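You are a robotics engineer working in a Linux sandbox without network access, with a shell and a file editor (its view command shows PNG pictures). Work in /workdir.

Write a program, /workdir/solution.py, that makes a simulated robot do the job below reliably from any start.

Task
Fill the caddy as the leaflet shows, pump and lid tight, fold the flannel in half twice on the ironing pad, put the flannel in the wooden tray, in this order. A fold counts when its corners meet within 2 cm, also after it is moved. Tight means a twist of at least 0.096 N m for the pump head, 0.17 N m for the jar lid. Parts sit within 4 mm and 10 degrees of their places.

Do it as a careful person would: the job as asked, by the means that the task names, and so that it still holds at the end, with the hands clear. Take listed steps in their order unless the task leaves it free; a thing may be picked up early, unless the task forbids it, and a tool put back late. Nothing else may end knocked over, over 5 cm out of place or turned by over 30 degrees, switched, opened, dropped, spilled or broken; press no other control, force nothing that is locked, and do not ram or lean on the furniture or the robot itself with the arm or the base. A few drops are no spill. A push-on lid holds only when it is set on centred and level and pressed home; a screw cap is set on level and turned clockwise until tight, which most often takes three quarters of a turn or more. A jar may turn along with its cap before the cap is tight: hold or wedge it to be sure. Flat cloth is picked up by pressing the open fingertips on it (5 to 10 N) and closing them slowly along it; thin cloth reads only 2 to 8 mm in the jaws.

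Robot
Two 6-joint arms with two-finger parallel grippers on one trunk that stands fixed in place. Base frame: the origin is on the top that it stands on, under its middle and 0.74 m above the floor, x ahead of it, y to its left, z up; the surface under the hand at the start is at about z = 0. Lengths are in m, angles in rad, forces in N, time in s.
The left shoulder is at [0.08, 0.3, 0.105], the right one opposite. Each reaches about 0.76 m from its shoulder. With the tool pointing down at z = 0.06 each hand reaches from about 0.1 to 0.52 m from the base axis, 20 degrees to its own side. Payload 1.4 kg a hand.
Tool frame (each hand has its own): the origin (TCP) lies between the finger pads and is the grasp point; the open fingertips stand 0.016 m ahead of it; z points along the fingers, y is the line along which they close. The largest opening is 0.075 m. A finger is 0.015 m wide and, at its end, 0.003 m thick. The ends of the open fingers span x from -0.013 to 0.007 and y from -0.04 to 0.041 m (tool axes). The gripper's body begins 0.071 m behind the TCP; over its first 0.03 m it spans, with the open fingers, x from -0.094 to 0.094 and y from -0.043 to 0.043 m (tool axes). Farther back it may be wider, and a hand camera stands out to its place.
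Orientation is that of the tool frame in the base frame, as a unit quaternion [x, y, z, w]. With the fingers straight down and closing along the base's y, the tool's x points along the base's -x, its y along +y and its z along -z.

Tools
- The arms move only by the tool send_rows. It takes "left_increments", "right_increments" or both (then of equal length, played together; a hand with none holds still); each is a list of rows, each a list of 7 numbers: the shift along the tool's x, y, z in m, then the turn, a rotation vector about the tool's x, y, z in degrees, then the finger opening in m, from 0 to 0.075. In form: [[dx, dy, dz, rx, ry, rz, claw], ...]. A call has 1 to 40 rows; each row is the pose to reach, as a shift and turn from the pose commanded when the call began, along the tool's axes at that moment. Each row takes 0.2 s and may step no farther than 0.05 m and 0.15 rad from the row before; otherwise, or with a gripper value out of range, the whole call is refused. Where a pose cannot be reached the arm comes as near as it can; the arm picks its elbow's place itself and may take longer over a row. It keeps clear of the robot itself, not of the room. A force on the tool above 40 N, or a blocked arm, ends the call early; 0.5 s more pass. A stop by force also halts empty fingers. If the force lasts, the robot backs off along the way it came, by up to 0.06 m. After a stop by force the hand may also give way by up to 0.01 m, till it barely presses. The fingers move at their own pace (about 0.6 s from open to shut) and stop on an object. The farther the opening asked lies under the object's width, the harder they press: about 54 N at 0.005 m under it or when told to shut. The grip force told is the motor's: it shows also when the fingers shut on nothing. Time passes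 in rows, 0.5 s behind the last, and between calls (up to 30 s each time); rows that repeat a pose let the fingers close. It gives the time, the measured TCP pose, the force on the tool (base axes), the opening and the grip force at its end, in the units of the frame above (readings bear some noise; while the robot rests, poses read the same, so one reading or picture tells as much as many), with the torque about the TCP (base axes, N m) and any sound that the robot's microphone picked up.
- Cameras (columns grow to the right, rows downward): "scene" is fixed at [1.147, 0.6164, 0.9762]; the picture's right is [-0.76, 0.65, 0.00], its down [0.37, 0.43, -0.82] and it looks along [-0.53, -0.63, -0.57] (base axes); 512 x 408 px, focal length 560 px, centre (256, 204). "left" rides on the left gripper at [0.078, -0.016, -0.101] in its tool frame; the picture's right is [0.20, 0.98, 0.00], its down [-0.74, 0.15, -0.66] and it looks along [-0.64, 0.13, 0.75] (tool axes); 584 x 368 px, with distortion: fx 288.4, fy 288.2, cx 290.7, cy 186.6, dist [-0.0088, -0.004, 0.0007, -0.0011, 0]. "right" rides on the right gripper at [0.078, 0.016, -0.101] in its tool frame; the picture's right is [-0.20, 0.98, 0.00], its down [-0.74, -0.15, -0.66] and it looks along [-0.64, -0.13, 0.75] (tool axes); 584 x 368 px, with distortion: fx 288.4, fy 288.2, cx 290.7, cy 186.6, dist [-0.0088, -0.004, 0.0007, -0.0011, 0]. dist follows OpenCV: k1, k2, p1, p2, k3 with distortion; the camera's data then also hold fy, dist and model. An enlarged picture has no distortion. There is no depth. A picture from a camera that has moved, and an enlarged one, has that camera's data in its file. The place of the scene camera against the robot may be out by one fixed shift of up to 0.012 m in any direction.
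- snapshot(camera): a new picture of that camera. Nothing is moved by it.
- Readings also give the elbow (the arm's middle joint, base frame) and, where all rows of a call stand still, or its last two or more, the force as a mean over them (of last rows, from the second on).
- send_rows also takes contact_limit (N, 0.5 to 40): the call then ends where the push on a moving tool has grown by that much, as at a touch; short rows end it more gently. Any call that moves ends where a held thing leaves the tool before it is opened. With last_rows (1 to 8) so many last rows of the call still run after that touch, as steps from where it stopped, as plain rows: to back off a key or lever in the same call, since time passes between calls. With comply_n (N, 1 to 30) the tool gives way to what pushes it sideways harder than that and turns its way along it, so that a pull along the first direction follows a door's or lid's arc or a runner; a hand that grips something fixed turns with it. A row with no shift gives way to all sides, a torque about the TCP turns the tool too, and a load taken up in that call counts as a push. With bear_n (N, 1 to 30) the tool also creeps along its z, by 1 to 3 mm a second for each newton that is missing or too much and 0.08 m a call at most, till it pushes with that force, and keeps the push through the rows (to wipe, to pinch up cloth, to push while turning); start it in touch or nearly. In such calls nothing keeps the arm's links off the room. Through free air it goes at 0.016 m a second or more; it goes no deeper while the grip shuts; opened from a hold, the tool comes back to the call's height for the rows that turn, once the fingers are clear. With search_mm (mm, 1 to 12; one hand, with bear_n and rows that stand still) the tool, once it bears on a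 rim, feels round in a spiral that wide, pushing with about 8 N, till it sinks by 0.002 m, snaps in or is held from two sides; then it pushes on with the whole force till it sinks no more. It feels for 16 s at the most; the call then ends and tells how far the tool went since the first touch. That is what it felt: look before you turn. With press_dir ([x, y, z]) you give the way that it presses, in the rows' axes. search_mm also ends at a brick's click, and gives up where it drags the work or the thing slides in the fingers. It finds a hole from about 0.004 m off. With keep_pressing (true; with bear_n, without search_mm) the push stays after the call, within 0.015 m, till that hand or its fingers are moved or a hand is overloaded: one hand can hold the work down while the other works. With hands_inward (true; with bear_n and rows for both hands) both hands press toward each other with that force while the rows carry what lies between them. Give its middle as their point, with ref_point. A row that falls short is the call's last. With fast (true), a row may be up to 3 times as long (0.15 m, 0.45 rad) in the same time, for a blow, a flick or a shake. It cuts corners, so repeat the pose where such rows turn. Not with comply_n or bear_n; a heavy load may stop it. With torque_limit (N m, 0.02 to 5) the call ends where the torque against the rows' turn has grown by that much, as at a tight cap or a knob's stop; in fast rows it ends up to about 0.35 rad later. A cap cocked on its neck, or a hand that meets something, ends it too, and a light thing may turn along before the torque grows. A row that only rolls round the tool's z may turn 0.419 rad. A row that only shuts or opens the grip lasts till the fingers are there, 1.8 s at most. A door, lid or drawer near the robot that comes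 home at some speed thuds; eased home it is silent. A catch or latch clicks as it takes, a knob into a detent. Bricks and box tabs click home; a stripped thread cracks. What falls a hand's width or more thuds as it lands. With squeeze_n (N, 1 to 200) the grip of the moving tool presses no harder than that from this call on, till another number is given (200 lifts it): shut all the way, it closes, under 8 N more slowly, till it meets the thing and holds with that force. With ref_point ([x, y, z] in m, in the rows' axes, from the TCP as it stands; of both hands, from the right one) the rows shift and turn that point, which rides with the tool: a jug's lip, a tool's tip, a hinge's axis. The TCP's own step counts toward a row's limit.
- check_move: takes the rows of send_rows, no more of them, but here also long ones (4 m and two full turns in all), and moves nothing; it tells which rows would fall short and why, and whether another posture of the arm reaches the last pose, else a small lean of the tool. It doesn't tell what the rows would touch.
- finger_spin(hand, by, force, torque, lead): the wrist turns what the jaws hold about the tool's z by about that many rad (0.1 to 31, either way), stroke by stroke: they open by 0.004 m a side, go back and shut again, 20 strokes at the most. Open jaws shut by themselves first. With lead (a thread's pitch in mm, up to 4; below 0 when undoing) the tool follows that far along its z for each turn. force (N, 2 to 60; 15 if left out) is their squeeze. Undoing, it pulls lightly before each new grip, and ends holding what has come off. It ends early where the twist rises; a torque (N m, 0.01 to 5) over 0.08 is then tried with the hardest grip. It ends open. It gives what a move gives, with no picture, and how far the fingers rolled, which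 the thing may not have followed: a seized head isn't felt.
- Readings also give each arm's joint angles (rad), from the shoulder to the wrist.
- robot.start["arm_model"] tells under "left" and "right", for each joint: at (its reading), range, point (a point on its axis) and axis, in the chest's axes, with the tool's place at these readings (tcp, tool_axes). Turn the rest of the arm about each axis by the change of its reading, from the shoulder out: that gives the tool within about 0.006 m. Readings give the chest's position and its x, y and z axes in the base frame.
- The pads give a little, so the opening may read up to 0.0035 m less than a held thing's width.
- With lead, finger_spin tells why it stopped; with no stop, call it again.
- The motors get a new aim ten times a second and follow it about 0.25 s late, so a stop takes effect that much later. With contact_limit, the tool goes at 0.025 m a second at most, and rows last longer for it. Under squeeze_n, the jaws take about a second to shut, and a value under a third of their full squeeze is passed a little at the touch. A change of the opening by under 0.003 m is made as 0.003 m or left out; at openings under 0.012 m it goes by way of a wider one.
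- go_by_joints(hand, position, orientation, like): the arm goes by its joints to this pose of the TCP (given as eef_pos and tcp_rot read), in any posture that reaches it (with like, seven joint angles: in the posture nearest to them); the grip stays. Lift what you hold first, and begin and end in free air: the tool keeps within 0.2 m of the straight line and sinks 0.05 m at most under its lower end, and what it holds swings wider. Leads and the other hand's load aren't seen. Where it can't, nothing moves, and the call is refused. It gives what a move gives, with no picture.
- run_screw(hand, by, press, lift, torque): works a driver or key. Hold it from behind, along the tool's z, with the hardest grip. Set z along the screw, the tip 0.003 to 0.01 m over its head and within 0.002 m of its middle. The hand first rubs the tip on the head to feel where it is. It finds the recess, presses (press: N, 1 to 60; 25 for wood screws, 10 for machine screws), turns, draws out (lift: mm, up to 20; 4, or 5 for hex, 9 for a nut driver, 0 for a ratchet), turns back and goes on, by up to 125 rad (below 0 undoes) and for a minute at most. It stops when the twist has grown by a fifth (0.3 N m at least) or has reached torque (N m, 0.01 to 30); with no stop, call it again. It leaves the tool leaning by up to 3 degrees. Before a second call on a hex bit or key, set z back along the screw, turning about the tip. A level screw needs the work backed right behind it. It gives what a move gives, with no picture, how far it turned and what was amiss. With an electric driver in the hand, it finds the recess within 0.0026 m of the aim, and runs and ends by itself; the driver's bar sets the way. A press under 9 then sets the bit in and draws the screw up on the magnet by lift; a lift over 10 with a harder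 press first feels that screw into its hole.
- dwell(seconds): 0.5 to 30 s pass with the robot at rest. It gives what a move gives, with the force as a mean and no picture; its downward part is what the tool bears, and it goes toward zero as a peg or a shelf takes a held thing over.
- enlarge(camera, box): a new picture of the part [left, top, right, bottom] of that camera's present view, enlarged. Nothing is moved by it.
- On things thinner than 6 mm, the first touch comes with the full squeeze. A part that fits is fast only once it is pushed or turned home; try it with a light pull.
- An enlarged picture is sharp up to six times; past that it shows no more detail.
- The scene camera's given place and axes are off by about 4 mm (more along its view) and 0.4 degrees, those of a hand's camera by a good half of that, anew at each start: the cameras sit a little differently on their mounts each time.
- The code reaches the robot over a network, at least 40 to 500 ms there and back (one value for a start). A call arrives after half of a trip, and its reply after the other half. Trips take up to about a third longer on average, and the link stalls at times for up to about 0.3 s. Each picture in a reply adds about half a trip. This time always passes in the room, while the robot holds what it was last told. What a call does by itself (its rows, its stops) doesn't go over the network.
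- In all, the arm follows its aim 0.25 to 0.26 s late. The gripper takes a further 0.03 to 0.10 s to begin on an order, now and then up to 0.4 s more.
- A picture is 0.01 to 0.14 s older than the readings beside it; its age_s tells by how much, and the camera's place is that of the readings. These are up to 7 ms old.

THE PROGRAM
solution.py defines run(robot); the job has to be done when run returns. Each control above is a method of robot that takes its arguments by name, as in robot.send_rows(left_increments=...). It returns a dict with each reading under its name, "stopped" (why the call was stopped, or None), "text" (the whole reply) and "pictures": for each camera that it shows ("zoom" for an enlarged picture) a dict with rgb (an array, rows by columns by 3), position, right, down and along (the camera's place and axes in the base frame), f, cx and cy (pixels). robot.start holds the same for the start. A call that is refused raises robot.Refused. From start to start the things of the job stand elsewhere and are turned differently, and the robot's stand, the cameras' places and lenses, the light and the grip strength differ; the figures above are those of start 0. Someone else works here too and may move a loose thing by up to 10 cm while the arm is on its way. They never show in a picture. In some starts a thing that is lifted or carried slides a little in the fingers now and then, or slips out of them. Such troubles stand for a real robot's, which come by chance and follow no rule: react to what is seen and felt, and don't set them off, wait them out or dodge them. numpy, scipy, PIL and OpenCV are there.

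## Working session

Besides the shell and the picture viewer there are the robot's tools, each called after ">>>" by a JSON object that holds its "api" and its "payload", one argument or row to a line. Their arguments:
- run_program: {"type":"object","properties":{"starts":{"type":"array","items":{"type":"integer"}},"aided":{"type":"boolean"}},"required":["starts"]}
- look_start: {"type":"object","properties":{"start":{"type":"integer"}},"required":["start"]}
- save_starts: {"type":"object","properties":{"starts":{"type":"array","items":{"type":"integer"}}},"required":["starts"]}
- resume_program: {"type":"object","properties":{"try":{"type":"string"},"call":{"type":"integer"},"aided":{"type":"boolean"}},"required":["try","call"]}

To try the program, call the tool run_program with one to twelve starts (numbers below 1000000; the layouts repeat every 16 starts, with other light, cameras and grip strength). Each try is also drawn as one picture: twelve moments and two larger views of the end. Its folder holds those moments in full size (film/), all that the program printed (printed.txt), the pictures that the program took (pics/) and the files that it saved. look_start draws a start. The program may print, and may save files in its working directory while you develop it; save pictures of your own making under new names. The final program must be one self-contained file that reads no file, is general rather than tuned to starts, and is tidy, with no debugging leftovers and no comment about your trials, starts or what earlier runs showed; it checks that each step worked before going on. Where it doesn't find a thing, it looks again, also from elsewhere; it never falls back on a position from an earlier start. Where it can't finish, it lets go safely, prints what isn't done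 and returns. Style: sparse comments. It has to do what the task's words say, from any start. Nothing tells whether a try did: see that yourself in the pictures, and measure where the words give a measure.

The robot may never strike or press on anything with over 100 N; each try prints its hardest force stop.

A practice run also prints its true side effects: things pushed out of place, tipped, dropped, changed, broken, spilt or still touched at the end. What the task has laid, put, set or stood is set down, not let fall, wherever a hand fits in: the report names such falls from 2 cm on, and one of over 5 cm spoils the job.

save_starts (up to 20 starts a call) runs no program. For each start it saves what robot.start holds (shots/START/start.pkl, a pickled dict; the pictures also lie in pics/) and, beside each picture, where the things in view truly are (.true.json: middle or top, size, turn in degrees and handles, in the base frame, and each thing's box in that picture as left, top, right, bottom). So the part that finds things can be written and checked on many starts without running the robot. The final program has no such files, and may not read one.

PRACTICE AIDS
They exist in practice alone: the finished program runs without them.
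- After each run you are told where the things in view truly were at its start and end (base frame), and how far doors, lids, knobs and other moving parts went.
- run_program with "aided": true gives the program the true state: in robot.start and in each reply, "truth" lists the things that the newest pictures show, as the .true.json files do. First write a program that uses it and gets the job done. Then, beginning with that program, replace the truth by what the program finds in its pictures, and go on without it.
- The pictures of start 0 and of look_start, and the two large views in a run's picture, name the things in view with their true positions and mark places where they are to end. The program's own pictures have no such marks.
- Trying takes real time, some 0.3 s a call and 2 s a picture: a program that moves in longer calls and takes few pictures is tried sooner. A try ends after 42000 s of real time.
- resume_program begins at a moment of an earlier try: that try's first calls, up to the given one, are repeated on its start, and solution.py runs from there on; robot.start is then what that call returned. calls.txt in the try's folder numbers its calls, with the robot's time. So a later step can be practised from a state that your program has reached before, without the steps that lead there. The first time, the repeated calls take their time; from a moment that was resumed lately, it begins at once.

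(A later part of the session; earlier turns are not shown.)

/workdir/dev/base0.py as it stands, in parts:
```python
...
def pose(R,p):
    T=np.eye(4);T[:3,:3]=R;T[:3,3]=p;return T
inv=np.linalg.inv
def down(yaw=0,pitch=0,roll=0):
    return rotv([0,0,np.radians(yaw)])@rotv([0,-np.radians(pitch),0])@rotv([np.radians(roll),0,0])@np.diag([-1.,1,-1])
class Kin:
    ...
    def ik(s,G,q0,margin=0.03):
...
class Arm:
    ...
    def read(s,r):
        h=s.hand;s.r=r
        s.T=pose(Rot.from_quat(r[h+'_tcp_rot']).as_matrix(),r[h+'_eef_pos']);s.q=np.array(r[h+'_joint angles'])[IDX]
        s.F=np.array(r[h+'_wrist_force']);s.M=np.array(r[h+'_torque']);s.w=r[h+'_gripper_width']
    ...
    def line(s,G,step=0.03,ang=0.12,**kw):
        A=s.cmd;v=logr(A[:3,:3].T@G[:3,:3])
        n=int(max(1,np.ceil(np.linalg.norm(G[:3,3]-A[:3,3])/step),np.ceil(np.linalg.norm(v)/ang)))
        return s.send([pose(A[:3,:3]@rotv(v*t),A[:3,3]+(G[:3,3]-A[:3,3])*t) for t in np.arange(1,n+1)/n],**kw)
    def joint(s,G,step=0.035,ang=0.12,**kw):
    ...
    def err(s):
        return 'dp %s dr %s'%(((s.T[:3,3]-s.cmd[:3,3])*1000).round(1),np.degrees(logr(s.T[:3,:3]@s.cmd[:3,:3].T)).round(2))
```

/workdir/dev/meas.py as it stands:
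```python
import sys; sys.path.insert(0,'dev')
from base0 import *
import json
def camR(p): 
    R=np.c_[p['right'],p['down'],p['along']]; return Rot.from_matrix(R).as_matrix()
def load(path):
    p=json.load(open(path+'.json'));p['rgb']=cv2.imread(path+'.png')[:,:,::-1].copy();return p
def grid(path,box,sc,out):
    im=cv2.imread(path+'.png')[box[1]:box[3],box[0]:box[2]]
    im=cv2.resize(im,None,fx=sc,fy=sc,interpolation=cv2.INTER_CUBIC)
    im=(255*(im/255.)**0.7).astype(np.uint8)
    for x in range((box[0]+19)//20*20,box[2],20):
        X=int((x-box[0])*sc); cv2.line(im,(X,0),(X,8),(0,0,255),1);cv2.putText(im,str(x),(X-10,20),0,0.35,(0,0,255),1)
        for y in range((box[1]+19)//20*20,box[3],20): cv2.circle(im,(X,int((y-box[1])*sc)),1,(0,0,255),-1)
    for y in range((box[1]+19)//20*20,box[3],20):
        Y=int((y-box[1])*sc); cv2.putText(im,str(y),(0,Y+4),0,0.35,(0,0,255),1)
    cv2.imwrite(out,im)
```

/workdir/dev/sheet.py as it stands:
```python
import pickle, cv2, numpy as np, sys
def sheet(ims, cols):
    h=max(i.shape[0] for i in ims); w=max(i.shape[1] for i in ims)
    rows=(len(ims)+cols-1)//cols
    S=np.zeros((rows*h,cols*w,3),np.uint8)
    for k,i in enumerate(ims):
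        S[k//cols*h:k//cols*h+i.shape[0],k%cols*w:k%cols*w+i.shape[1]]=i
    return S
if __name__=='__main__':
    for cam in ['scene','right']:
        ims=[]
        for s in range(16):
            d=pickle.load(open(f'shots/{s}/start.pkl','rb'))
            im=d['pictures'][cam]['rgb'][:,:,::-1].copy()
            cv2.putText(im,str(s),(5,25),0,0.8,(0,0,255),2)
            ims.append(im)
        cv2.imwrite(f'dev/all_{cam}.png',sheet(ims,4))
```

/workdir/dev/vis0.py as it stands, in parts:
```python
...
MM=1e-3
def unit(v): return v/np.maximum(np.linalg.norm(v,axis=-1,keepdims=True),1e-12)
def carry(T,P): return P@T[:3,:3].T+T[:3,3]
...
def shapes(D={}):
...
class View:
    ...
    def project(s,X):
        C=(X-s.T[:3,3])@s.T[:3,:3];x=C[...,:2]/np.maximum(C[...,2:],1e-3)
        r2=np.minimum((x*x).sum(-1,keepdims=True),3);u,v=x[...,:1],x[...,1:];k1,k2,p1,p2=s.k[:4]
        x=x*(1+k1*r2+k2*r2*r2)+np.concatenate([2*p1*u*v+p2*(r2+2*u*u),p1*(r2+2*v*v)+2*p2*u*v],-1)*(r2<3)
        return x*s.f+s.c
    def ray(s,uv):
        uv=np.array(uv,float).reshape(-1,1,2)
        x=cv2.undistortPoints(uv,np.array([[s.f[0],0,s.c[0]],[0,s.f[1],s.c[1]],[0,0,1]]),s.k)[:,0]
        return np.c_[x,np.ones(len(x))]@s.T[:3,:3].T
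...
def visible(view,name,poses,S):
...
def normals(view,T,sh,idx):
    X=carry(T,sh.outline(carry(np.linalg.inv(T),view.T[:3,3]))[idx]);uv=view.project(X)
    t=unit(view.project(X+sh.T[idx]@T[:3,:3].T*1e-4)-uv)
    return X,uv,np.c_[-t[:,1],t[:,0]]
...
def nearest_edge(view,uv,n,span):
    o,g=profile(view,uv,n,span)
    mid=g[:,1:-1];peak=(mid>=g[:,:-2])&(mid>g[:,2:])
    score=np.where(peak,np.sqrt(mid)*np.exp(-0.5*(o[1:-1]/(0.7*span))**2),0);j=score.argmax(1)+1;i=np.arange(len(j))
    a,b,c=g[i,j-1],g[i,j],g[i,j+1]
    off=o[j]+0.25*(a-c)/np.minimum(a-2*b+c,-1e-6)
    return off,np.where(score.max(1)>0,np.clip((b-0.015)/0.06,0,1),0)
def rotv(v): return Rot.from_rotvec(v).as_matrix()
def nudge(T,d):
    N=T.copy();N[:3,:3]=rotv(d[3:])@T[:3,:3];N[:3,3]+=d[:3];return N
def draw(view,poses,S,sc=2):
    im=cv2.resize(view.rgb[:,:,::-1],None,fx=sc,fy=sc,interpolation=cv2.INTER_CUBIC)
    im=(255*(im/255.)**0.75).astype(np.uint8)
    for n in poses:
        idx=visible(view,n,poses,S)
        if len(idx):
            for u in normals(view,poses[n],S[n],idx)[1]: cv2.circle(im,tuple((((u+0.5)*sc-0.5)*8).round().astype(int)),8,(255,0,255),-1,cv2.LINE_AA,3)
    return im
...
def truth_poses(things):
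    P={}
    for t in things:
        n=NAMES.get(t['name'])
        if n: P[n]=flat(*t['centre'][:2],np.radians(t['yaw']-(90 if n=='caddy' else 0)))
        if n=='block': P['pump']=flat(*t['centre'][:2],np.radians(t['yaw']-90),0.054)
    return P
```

View /workdir/dev/v.png

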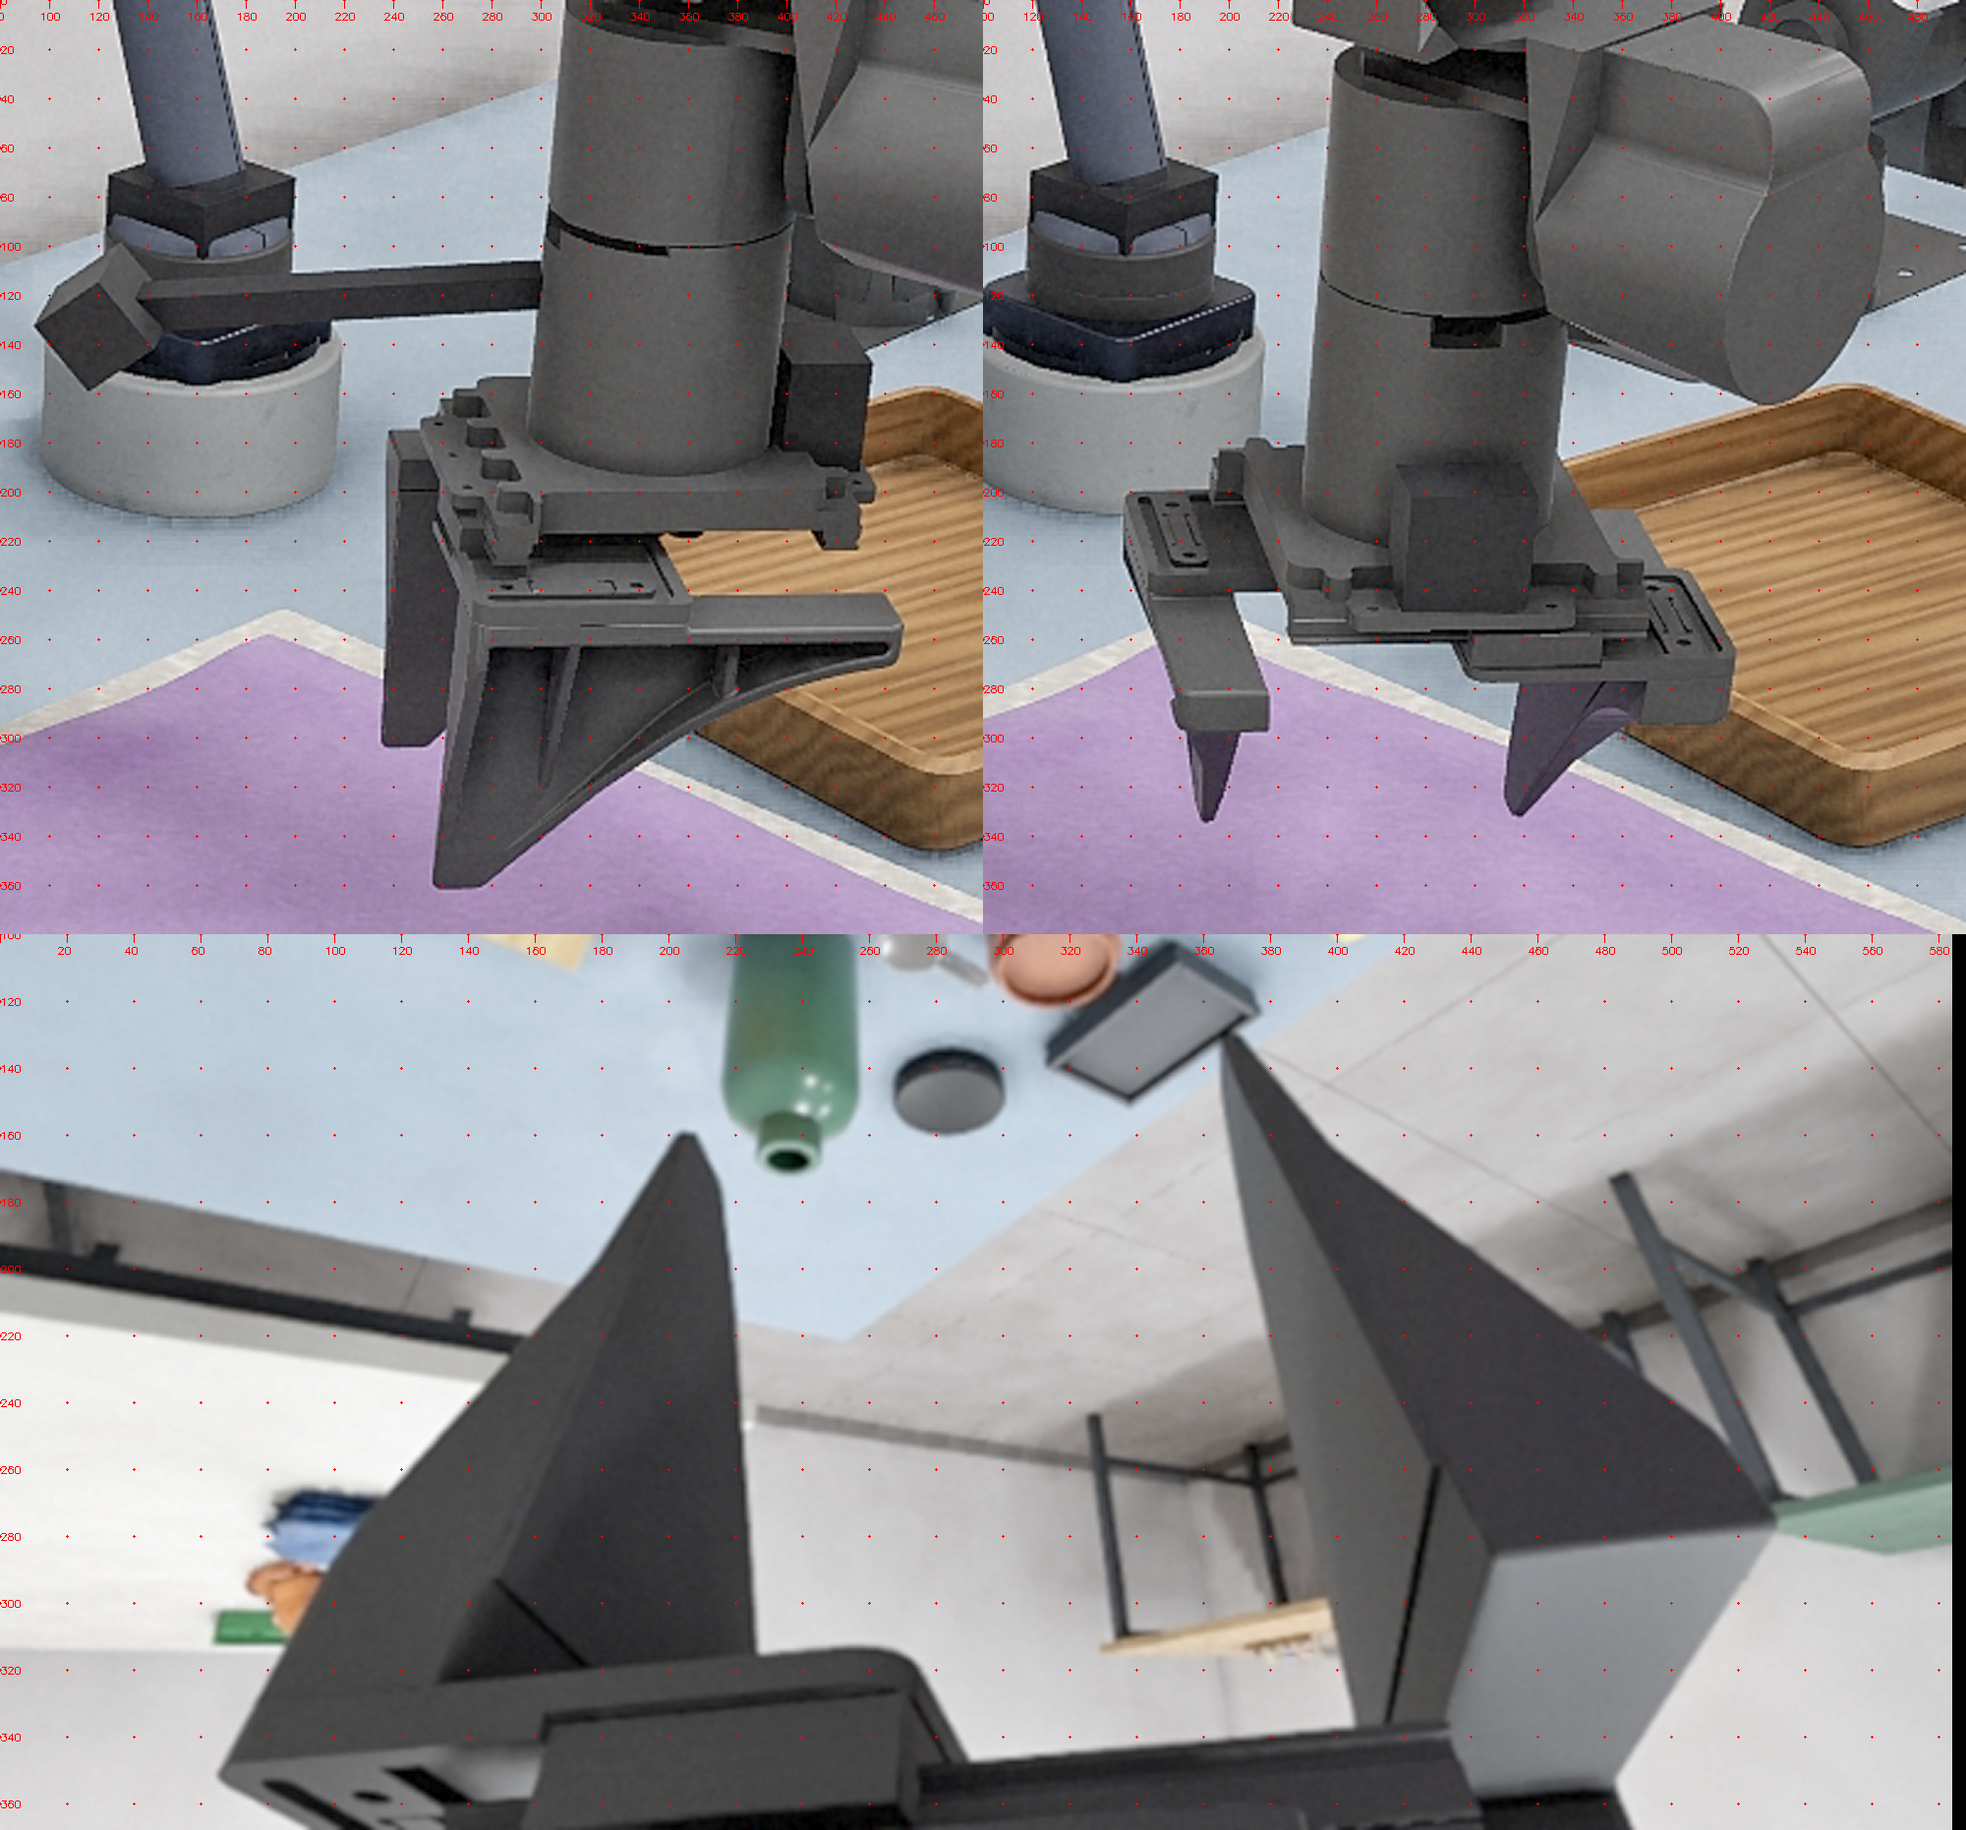

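```bash
cd /workdir; cat > dev/m3.py <<'E'
import sys; sys.path.insert(0,'dev')
from meas import *
from vis0 import *
D=pickle.load(open('runs/004_start3/data.pkl','rb'));x=np.load('dev/cam3.npy')
sc=[d for d in D if d['kind']=='scene']
k=2000/1988
def onplane(v,T,uv,ax,val):
    o=carry(inv(T),v.T[:3,3]);d=v.ray(uv)@T[:3,:3];return (o+d*((val-o[ax])/d[:,ax:ax+1]))*1000
d=sc[1];v=View(d['pic']);v.T=nudge(v.T,np.r_[x[3:],x[:3]])
print(carry(inv(d['T']),v.T[:3,3]))
def A(p): return np.array(p)*k/2.5+[80,0]-0.5
print('tip',onplane(v,d['T'],A([(438,895),(487,897)]),1,-0.0405),onplane(v,d['T'],A([(387,752),(432,753)]),1,0.0375))
print('edge',onplane(v,d['T'],A([(610,795)]),1,-0.047),onplane(v,d['T'],A([(740,712),(910,668),(912,635),(480,635)]),1,-0.058))
print('cam',onplane(v,d['T'],A([(35,328),(90,395),(165,335),(120,243)]),1,0.016))
print('body',onplane(v,d['T'],A([(535,420),(783,440),(550,230),(800,230)]),1,0.0))
print('plate',onplane(v,d['T'],A([(500,570),(868,553),(868,505)]),1,-0.04))
d=sc[0];v=View(d['pic']);v.T=nudge(v.T,np.r_[x[3:],x[:3]])
def B(p): return (np.array(p)*k-[1000,0])/2.5+[100,0]-0.5
print(carry(inv(d['T']),v.T[:3,3]))
print('tips',onplane(v,d['T'],B([(1220,830),(1535,825)]),0,-0.007))
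print('back',onplane(v,d['T'],B([(1197,738),(1283,738),(1752,730),(1752,660)]),0,-0.094))
print('motor',onplane(v,d['T'],B([(1790,408),(1745,300),(1905,240)]),0,-0.14))
d=[d for d in D if d['kind']=='right'][7];v=View(d['pic'])
print(inv(d['T'])@v.T)
def C(p): return (np.array(p)*k-[0,950])/3.4+[0,100]-0.5
print('L inner',onplane(v,d['T'],C([(703,1147),(727,1200),(765,1672),(500,1597),(443,1700)]),1,-0.0375))
print('R inner',onplane(v,d['T'],C([(1237,1045),(1240,1130),(1370,1743),(1453,1483),(1510,1575),(1462,1740)]),1,0.0375))
print('R front',onplane(v,d['T'],C([(1250,1045),(1345,1155),(1730,1445),(1797,1540),(1510,1575)]),0,0.004))
print('L front',onplane(v,d['T'],C([(690,1147),(605,1272),(350,1565),(222,1795),(880,1667),(925,1690)]),0,0.004))
E
python3 dev/m3.py
```

```text
[ 0.168  -1.0019 -0.5058]
tip [[  4.0797 -40.5     12.5089]
 [ -7.7155 -40.5     13.0203]] [[ 6.9609 37.5    13.1953]
 [-4.5253 37.5    13.4485]]
edge [[-33.2168 -47.     -17.8441]] [[-58.7633 -58.     -44.9896]
 [-96.4364 -58.     -56.2846]
 [-95.8242 -58.     -64.6004]
 [  2.6665 -58.     -64.3433]]
cam [[ 101.8416   16.     -109.6609]
 [  88.1237   16.      -92.6778]
 [  70.9005   16.     -107.9673]
 [  82.5589   16.     -130.9141]]
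body [[ -15.917     0.      -93.1075]
 [ -75.0073    0.      -88.1727]
 [ -15.2608    0.     -140.1837]
 [ -72.9565    0.     -140.312 ]]
plate [[ -3.753  -40.     -72.4402]
 [-88.063  -40.     -76.9283]
 [-86.5804 -40.     -88.898 ]]
[-1.0015 -0.1692 -0.5066]
tips [[ -7.     -39.6154  12.4353]
 [ -7.      37.8748  11.0585]]
back [[-94.     -57.3949 -56.0421]
 [-94.     -38.2695 -56.0375]
 [-94.      65.7495 -57.993 ]
 [-94.      63.7654 -75.1637]]
motor [[-140.       53.1361 -153.497 ]
 [-140.       41.3487 -176.6967]
 [-140.       71.7142 -189.3112]]
[[-0.2037 -0.7387 -0.6425  0.0781]
 [ 0.979  -0.1536 -0.1338  0.0156]
 [ 0.0001 -0.6563  0.7545 -0.1006]
 [ 0.      0.      0.      1.    ]]
L inner [[  9.588  -37.5      7.6117]
 [  0.5226 -37.5      7.1147]
 [-39.0113 -37.5    -42.4004]
 [ 13.9931 -37.5    -60.4072]
 [ 15.6293 -37.5    -69.3565]]
R inner [[ -0.5701  37.5     25.8236]
 [-16.4174  37.5     26.3753]
 [-58.4158  37.5    -49.9048]
 [ 10.8874  37.5    -58.0473]
 [ 14.1679  37.5    -67.3787]
 [-12.6224  37.5    -67.3148]]
R front [[  4.      37.8876  17.8932]
 [  4.      43.2305  -9.1774]
 [  4.      61.3159 -53.24  ]
 [  4.      61.3732 -61.8117]
 [  4.      40.9772 -62.0892]]
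L front [[  4.     -44.0289  17.0664]
 [  4.     -49.433   -8.8735]
 [  4.     -64.6176 -48.6543]
 [  4.     -65.2373 -70.0417]
 [  4.      -8.1547 -64.3069]
 [  4.      -4.3339 -66.4944]]
```

```bash
cd /workdir; cat >> dev/vis0.py <<'E'
def logr(R): return Rot.from_matrix(R).as_rotvec()
def gap(A,B): return np.r_[A[:3,3]-B[:3,3],logr(A[:3,:3]@B[:3,:3].T)]
FINGER=np.array([[5,0,16],[5,3,16],[-7,0,16],[-7,3,16],[6,8.5,-9],[-29,9,-9],[-29,0,-9],[7,24,-50],[-60,22,-42],[-60,0,-42],[-94,24,-53],[-94,0,-53],[7,0,-70],[7,25,-70],[-94,25,-70]])*MM
def finger_mask(view,mount,w,grow=7):
    m=np.zeros((view.h,view.w),np.uint8);T=view.T@np.linalg.inv(mount)
    hulls=[(FINGER[i]+[0,w/2,0])*[1,s,1] for s in (1,-1) for i in ([0,1,2,3,4,5,6],[4,5,6,7,8,9,10,11,12,13,14])]
    hulls+=[np.array([[x,y,z] for x in (-.09,.006) for y in ys for z in (zz,-.085)]) for ys,zz in (((-w/2,.035-w/2),-.063),((-.04,.04),-.069))]
    for H in hulls: cv2.fillConvexPoly(m,cv2.convexHull(np.clip(view.project(carry(T,H)),-9000,9000).round().astype(np.int32)),1)
    g=int(grow*view.f[0]/288)
    return cv2.distanceTransform(1-m,cv2.DIST_L2,3)<=g
def coarse(view,poses,S,deg=7,step=0.5):
    X=[];Tn=[]
    for n in poses:
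        idx=visible(view,n,poses,S)[::2]
        if len(idx):
            x=normals(view,poses[n],S[n],idx)[0];X.append(x);Tn.append(S[n].T[idx]@poses[n][:3,:3].T)
    X=np.vstack(X);Tn=np.vstack(Tn);T0=view.T.copy()
    uv=view.project(X);t=unit(view.project(X+Tn*1e-4)-uv);n=np.c_[-t[:,1],t[:,0]]
    im=cv2.GaussianBlur(view.img,(0,0),1.0);gx=cv2.Sobel(im,-1,1,0)/8;gy=cv2.Sobel(im,-1,0,1)/8
    K=8;M=[]
    for a in np.arange(K)*np.pi/K:
        g=np.linalg.norm(gx*np.cos(a)+gy*np.sin(a),axis=2)-np.linalg.norm(-gx*np.sin(a)+gy*np.cos(a),axis=2)
        g=np.clip(g/0.04,-1,1);g[view.mask]=0;M.append(np.pad(cv2.GaussianBlur(g,(0,0),1.5),1))
    M=np.array(M);k=np.round(np.arctan2(n[:,1],n[:,0])/np.pi*K).astype(int)%K
    best=(-9,None);r=np.radians(np.arange(-deg,deg+.01,step))
    d=(X-T0[:3,3])@T0[:3,:3]
    for c in np.radians(np.arange(-deg,deg+.01,1.0)):
        W=np.array([[a,b,c] for a in r for b in r]);C=np.einsum('nj,mjk->mnk',d,Rot.from_rotvec(W).as_matrix())
        u=(C[...,:2]/C[...,2:]*view.f+view.c).round().astype(int)+1
        s=M[k,np.clip(u[...,1],0,view.h+1),np.clip(u[...,0],0,view.w+1)].mean(1)
        if s.max()>best[0]: best=(s.max(),W[s.argmax()])
    view.T=T0.copy();view.T[:3,:3]=T0[:3,:3]@rotv(best[1]);return best
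def rows_for(view,name,poses,S,idx,span):
    X,uv,n=normals(view,poses[name],S[name],idx)
    off,w=nearest_edge(view,uv,n,span)
    G=np.stack([((view.project(X+e*1e-5)-uv)*n).sum(1)/1e-5 for e in np.eye(3)],1)
    return X,G,off,w
def adjust(views,poses,S,sig,spans=(6,6,4,4,3,2,2),groups=None):
    prior={n:poses[n].copy() for n in sig};names=list(sig)
    groups=groups or list(range(len(views)));ng=max(groups)+1;N=6*(ng+len(names))
    first={g:views[groups.index(g)] for g in range(ng)};cam0={g:v.T.copy() for g,v in first.items()}
    for it,span in enumerate(spans):
        if it in (0,2,5): vis=[{n:visible(v,n,poses,S) for n in poses} for v in views]
        H=np.zeros((N,N));b=np.zeros(N);stat=[]
        for g,v in first.items():
            s=slice(6*g,6*g+6);W=np.diag(1/np.array(v.sigma)**2);H[s,s]+=W;b[s]+=W@gap(cam0[g],v.T)
        for j,n in enumerate(names):
            s=slice(6*(ng+j),6*(ng+j)+6);W=np.diag(1/np.array(sig[n])**2);H[s,s]+=W;b[s]+=W@gap(prior[n],poses[n])
        for v,g,vi in zip(views,groups,vis):
            z=max(1,v.f[0]/900)
            for n,idx in vi.items():
                if not len(idx): continue
                X,G,off,w=rows_for(v,n,poses,S,idx,int(span*z))
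                sg=np.hypot(0.6,0.2*MM*np.linalg.norm(G,axis=1))
                w=w/(1+(off/(sg*span/2.5))**2)**1.5;stat.append((v,n,idx,off,w,G,sg));w=w/sg**2/4
                J=-np.c_[G,np.cross(X-v.T[:3,3],G)];I=np.arange(6*g,6*g+6)
                if n in sig:
                    j=ng+names.index(n);J=np.c_[J,G,np.cross(X-poses[n][:3,3],G)];I=np.r_[I,6*j:6*j+6]
                H[np.ix_(I,I)]+=J.T@(J*w[:,None]);b[I]+=J.T@(w*off)
        d=np.linalg.solve(H,b).reshape(-1,6)
        for v,g in zip(views,groups): v.T=nudge(v.T,d[g])
        for j,n in enumerate(names): poses[n]=nudge(poses[n],d[ng+j])
    return stat,np.linalg.inv(H)
E
cat > dev/m4.py <<'E'
import sys,time; sys.path.insert(0,'dev')
from meas import *
from vis0 import *
from sheet import sheet
S=shapes({'dish_f':10.5})
P=truth_poses(json.load(open('shots/3/pics/000_scene.true.json'))['things'])
D=[d for d in pickle.load(open('runs/004_start3/data.pkl','rb')) if d['kind']=='right']
V=[]
for d in D:
    v=View(d['pic']);mount=inv(d['T'])@v.T;v.mask=finger_mask(v,mount,d['w']);v.sigma=[.01]*3+[.05]*3
    t=time.time();b=coarse(v,P,S);t1=time.time();adjust([v],P,S,{});V.append(v);v.mount=mount
    print(round(b[0],2),np.degrees(b[1]),t1-t,time.time()-t1)
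sig={n:[.001,.001,1e-5,1e-4,1e-4,0.02] for n in P if n!='caddy'}
st,C=adjust(V,P,S,sig)
for i,(v,d) in enumerate(zip(V,D)):
    Tt=v.T@inv(v.mount);g=gap(Tt,d['T']);print(d['q'],(g[:3]*1000).round(1),np.degrees(g[3:]).round(2),np.degrees(d['T'][:3,:3].T@g[3:]).round(2),(np.sqrt(np.diag(C)[6*i:6*i+6])*[1e3,1e3,1e3,57,57,57]).round(2))
ims=[]
for v in V[:12]:
    v.rgb=v.rgb.copy();v.rgb[v.mask&(cv2.erode(v.mask.astype(np.uint8),np.ones((3,3)))==0)]=(255,255,0);ims.append(draw(v,P,S,1.15))
cv2.imwrite('dev/v.png',sheet(ims,3))
E
python3 dev/m4.py
```

```text
0.68 [ 1.   1.5 -2. ] 0.9000868797302246 0.15808653831481934
0.68 [ 1.   1.5 -2. ] 1.1887202262878418 0.21214866638183594
0.67 [ 0.5  1.5 -1. ] 1.183316946029663 0.20477056503295898
0.72 [ 0.5  1.5 -1. ] 1.173579454421997 0.19919323921203613
0.73 [ 1.5  1.5 -2. ] 0.8753550052642822 0.1302177906036377
0.78 [ 1.  1. -3.] 0.45982837677001953 0.08847284317016602
0.67 [ 1.  1. -1.] 0.9822335243225098 0.16986536979675293
0.72 [ 0.5  1.  -1. ] 1.0724952220916748 0.1704106330871582
0.7 [ 0.5  1.5 -2. ] 1.224748134613037 0.20000767707824707
0.85 [ 1.  1. -1.] 0.5125377178192139 0.07413339614868164
0.84 [ 1.5  1.  -1. ] 0.27242136001586914 0.05643415451049805
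0.78 [ 0.5  1.  -1. ] 0.666642427444458 0.11248159408569336
0.81 [1.5 1.  0. ] 0.2528376579284668 0.040833473205566406
[-1.056  0.389  1.244  1.332  1.566 -0.014] [ 1.2  2.2 -3.4] [ 0.75 -0.02  2.62] [-0.85  0.64 -2.51] [0.3  0.37 0.34 0.09 0.07 0.05]
[-0.974  0.408  1.246  1.396  1.531 -0.445] [-0.3  1.4 -3. ] [ 0.67 -0.11  2.33] [-0.87  0.24 -2.25] [0.25 0.31 0.24 0.06 0.06 0.04]
[-0.864  0.375  1.311  1.405  1.508 -0.857] [-0.4  1.5 -2.7] [ 0.74 -0.06  2.31] [-0.92 -0.05 -2.25] [0.24 0.36 0.24 0.07 0.06 0.05]
[-0.815  0.253  1.381  1.435  1.412 -1.15 ] [-1.   1.4 -1.4] [0.36 0.11 2.35] [-0.78 -0.02 -2.25] [0.28 0.4  0.35 0.07 0.08 0.05]
[-1.072  0.291  1.37   1.326  1.651  0.483] [ 1.6  2.6 -3.3] [0.8  0.05 2.63] [-0.41  0.81 -2.6 ] [0.32 0.3  0.31 0.08 0.06 0.05]
[-1.112  0.281  1.431  1.333  1.712  0.967] [ 1.3  2.2 -4. ] [0.82 0.01 2.55] [-0.02  0.71 -2.59] [0.54 0.49 0.38 0.13 0.12 0.07]
[-1.066 -0.058  1.384  1.388  1.564 -0.01 ] [-1.6  0.1 -1.1] [0.65 0.62 1.83] [-0.56  0.88 -1.75] [0.54 0.59 0.6  0.1  0.08 0.07]
[-0.81   0.194  1.218  1.384  1.562 -0.021] [-0.9  0.7 -0.7] [0.29 0.39 2.08] [-0.64  0.48 -1.98] [0.46 0.44 0.41 0.08 0.07 0.06]
[-0.808  0.307  1.3    1.356  1.566 -0.021] [ 0.4  1.7 -1.1] [0.47 0.16 2.26] [-0.61  0.45 -2.19] [0.31 0.3  0.3  0.07 0.06 0.04]
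[-0.803  0.709  0.724  1.274  1.562 -0.017] [ 1.2  1.4 -2.7] [0.59 0.95 1.97] [-0.6   1.1  -1.89] [0.55 0.68 0.52 0.16 0.12 0.11]
[-1.021  0.857  0.419  1.431  1.562  0.195] [ 2.4  0.7 -3.7] [1.09 0.77 2.06] [-0.51  1.47 -1.89] [0.53 0.73 0.66 0.16 0.12 0.1 ]
[-0.534  0.557  0.969  1.279  1.506 -0.169] [ 1.4  2.2 -0.6] [-0.1  0.6  1.9] [-0.36  0.53 -1.89] [0.51 0.36 0.5  0.09 0.12 0.07]
[-0.812  0.785  0.733  1.016  1.548 -0.028] [ 3.6  2.4 -4.3] [0.72 0.99 1.94] [-0.96  1.22 -1.7 ] [0.74 0.83 0.52 0.17 0.16 0.22]
```

View /workdir/dev/v.png

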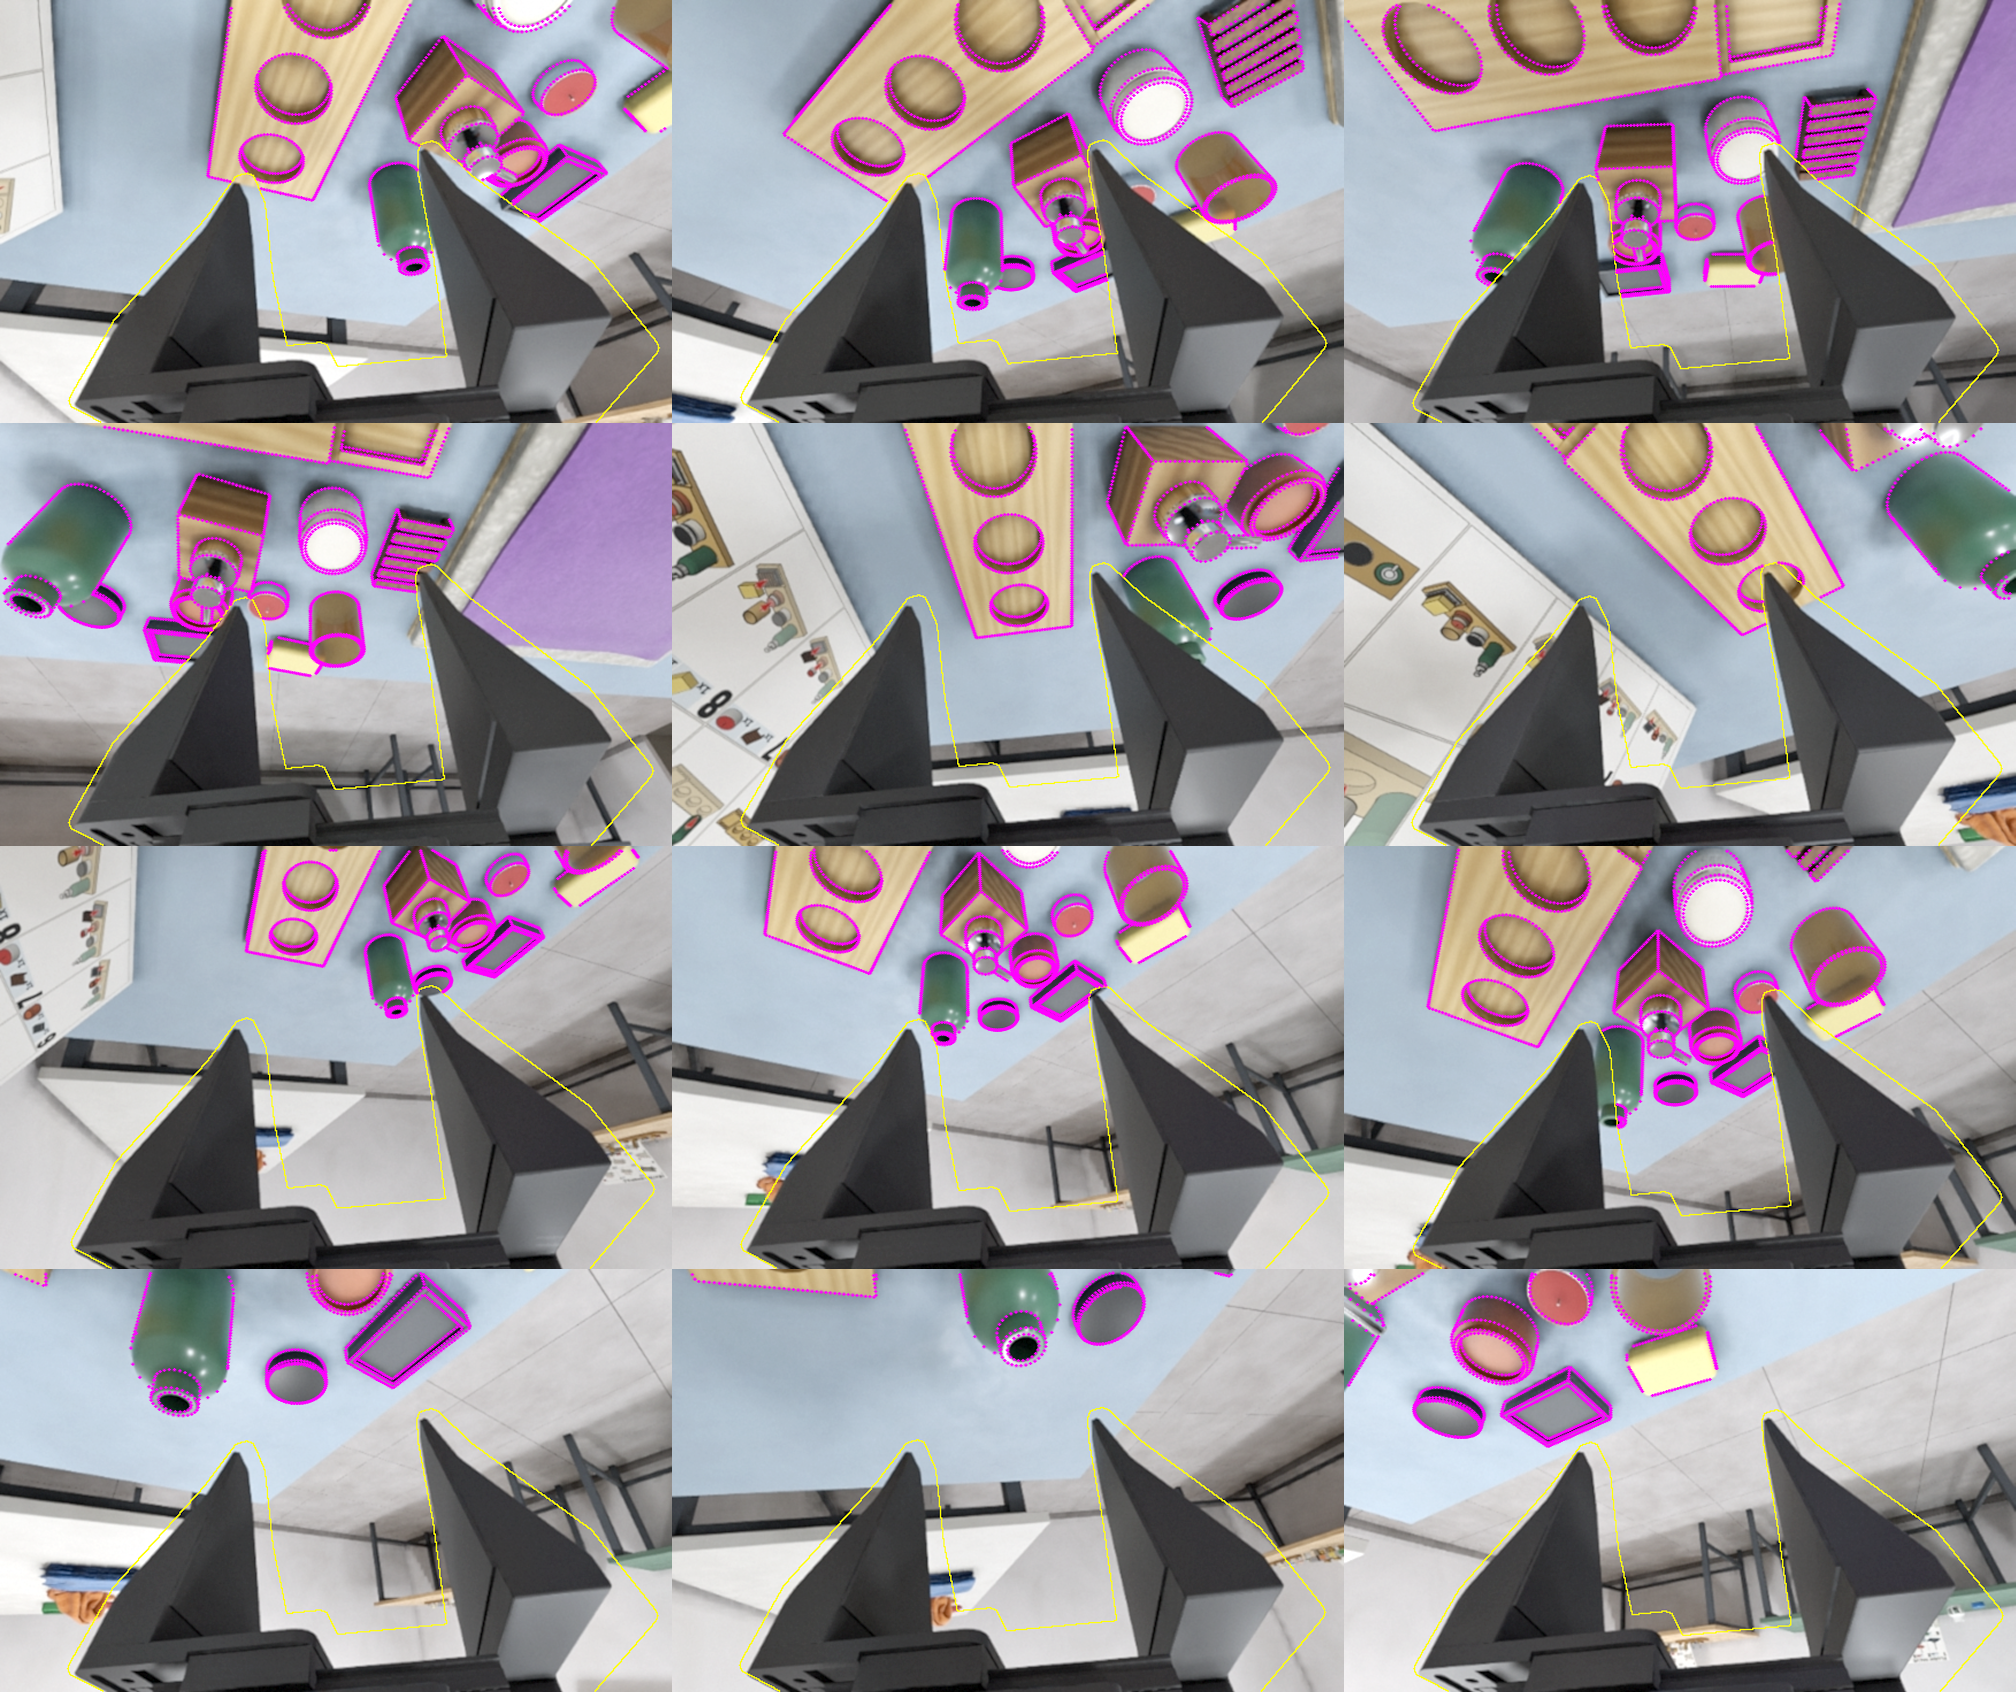

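```bash
cd /workdir; cat > dev/e3.py <<'E'
def run(robot):
    a=Arm(robot,'right')
    D=[]
    def snap(tag):
        r=robot.snapshot(camera='right')
        D.append(dict(kind='right',tag=tag,pic=r['pictures']['right'],T=a.T.copy(),q=a.q.copy(),w=a.w,cmd=a.cmd.copy(),F=a.F,M=a.M,truth=r.get('truth')))
    c=np.array([t for t in robot.start['truth'] if t['name']=='bamboo caddy'][0]['centre']);c[2]=0
    p=a.T[:3,3].copy();p[2]=0.14;p[0]+=0.03
    a.line(pose(down(0,0),p))
    def tilt(yaw,pit,p):
        az=np.arctan2(p[1]+0.3,p[0]-0.06)
        return pose(rotv(np.radians(pit)*np.array([np.sin(az),-np.cos(az),0]))@down(yaw),p)
    rng=np.random.default_rng(int(robot.start['left_eef_pos'][0]*1e5))
    n=0
    while n<22:
        p=c+[rng.uniform(0.0,0.16),rng.uniform(-0.06,0.14),rng.uniform(0.14,0.2)];az=np.degrees(np.arctan2(p[1]+0.3,p[0]-0.06))
        G=tilt(np.clip(az+rng.uniform(-70,70),-130,0),rng.uniform(0,30),p)
        if a.kin.ik(G,a.q) is None: continue
        a.joint(G);snap('rand');n+=1
    G=tilt(-60,12,c+[0.0,0.04,0.1]);G[2,3]=0.15
    a.joint(G);G[2,3]=0.07;a.line(G)
    for ax in range(3):
        for sgn in (1,-1):
            H=G.copy();H[ax,3]+=0.015*sgn;a.line(H);a.line(G);print('from',ax,sgn,a.err(),a.F);snap('from')
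    for ax in range(3):
        for k in [1,2,3,4,5,6,5,4,3,2,1,0]:
            H=G.copy();H[ax,3]+=0.001*k;a.line(H);print(ax,k,((a.T[:3,3]-G[:3,3])*1000).round(1),a.F,a.q)
    for i in range(3):
        a.read(robot.dwell(seconds=2));print(a.err(),a.F)
    print(a.r['text'])
    pickle.dump(D,open('data.pkl','wb'))
E
cat dev/base0.py dev/e3.py > solution.py
```

```text
(no output)
```

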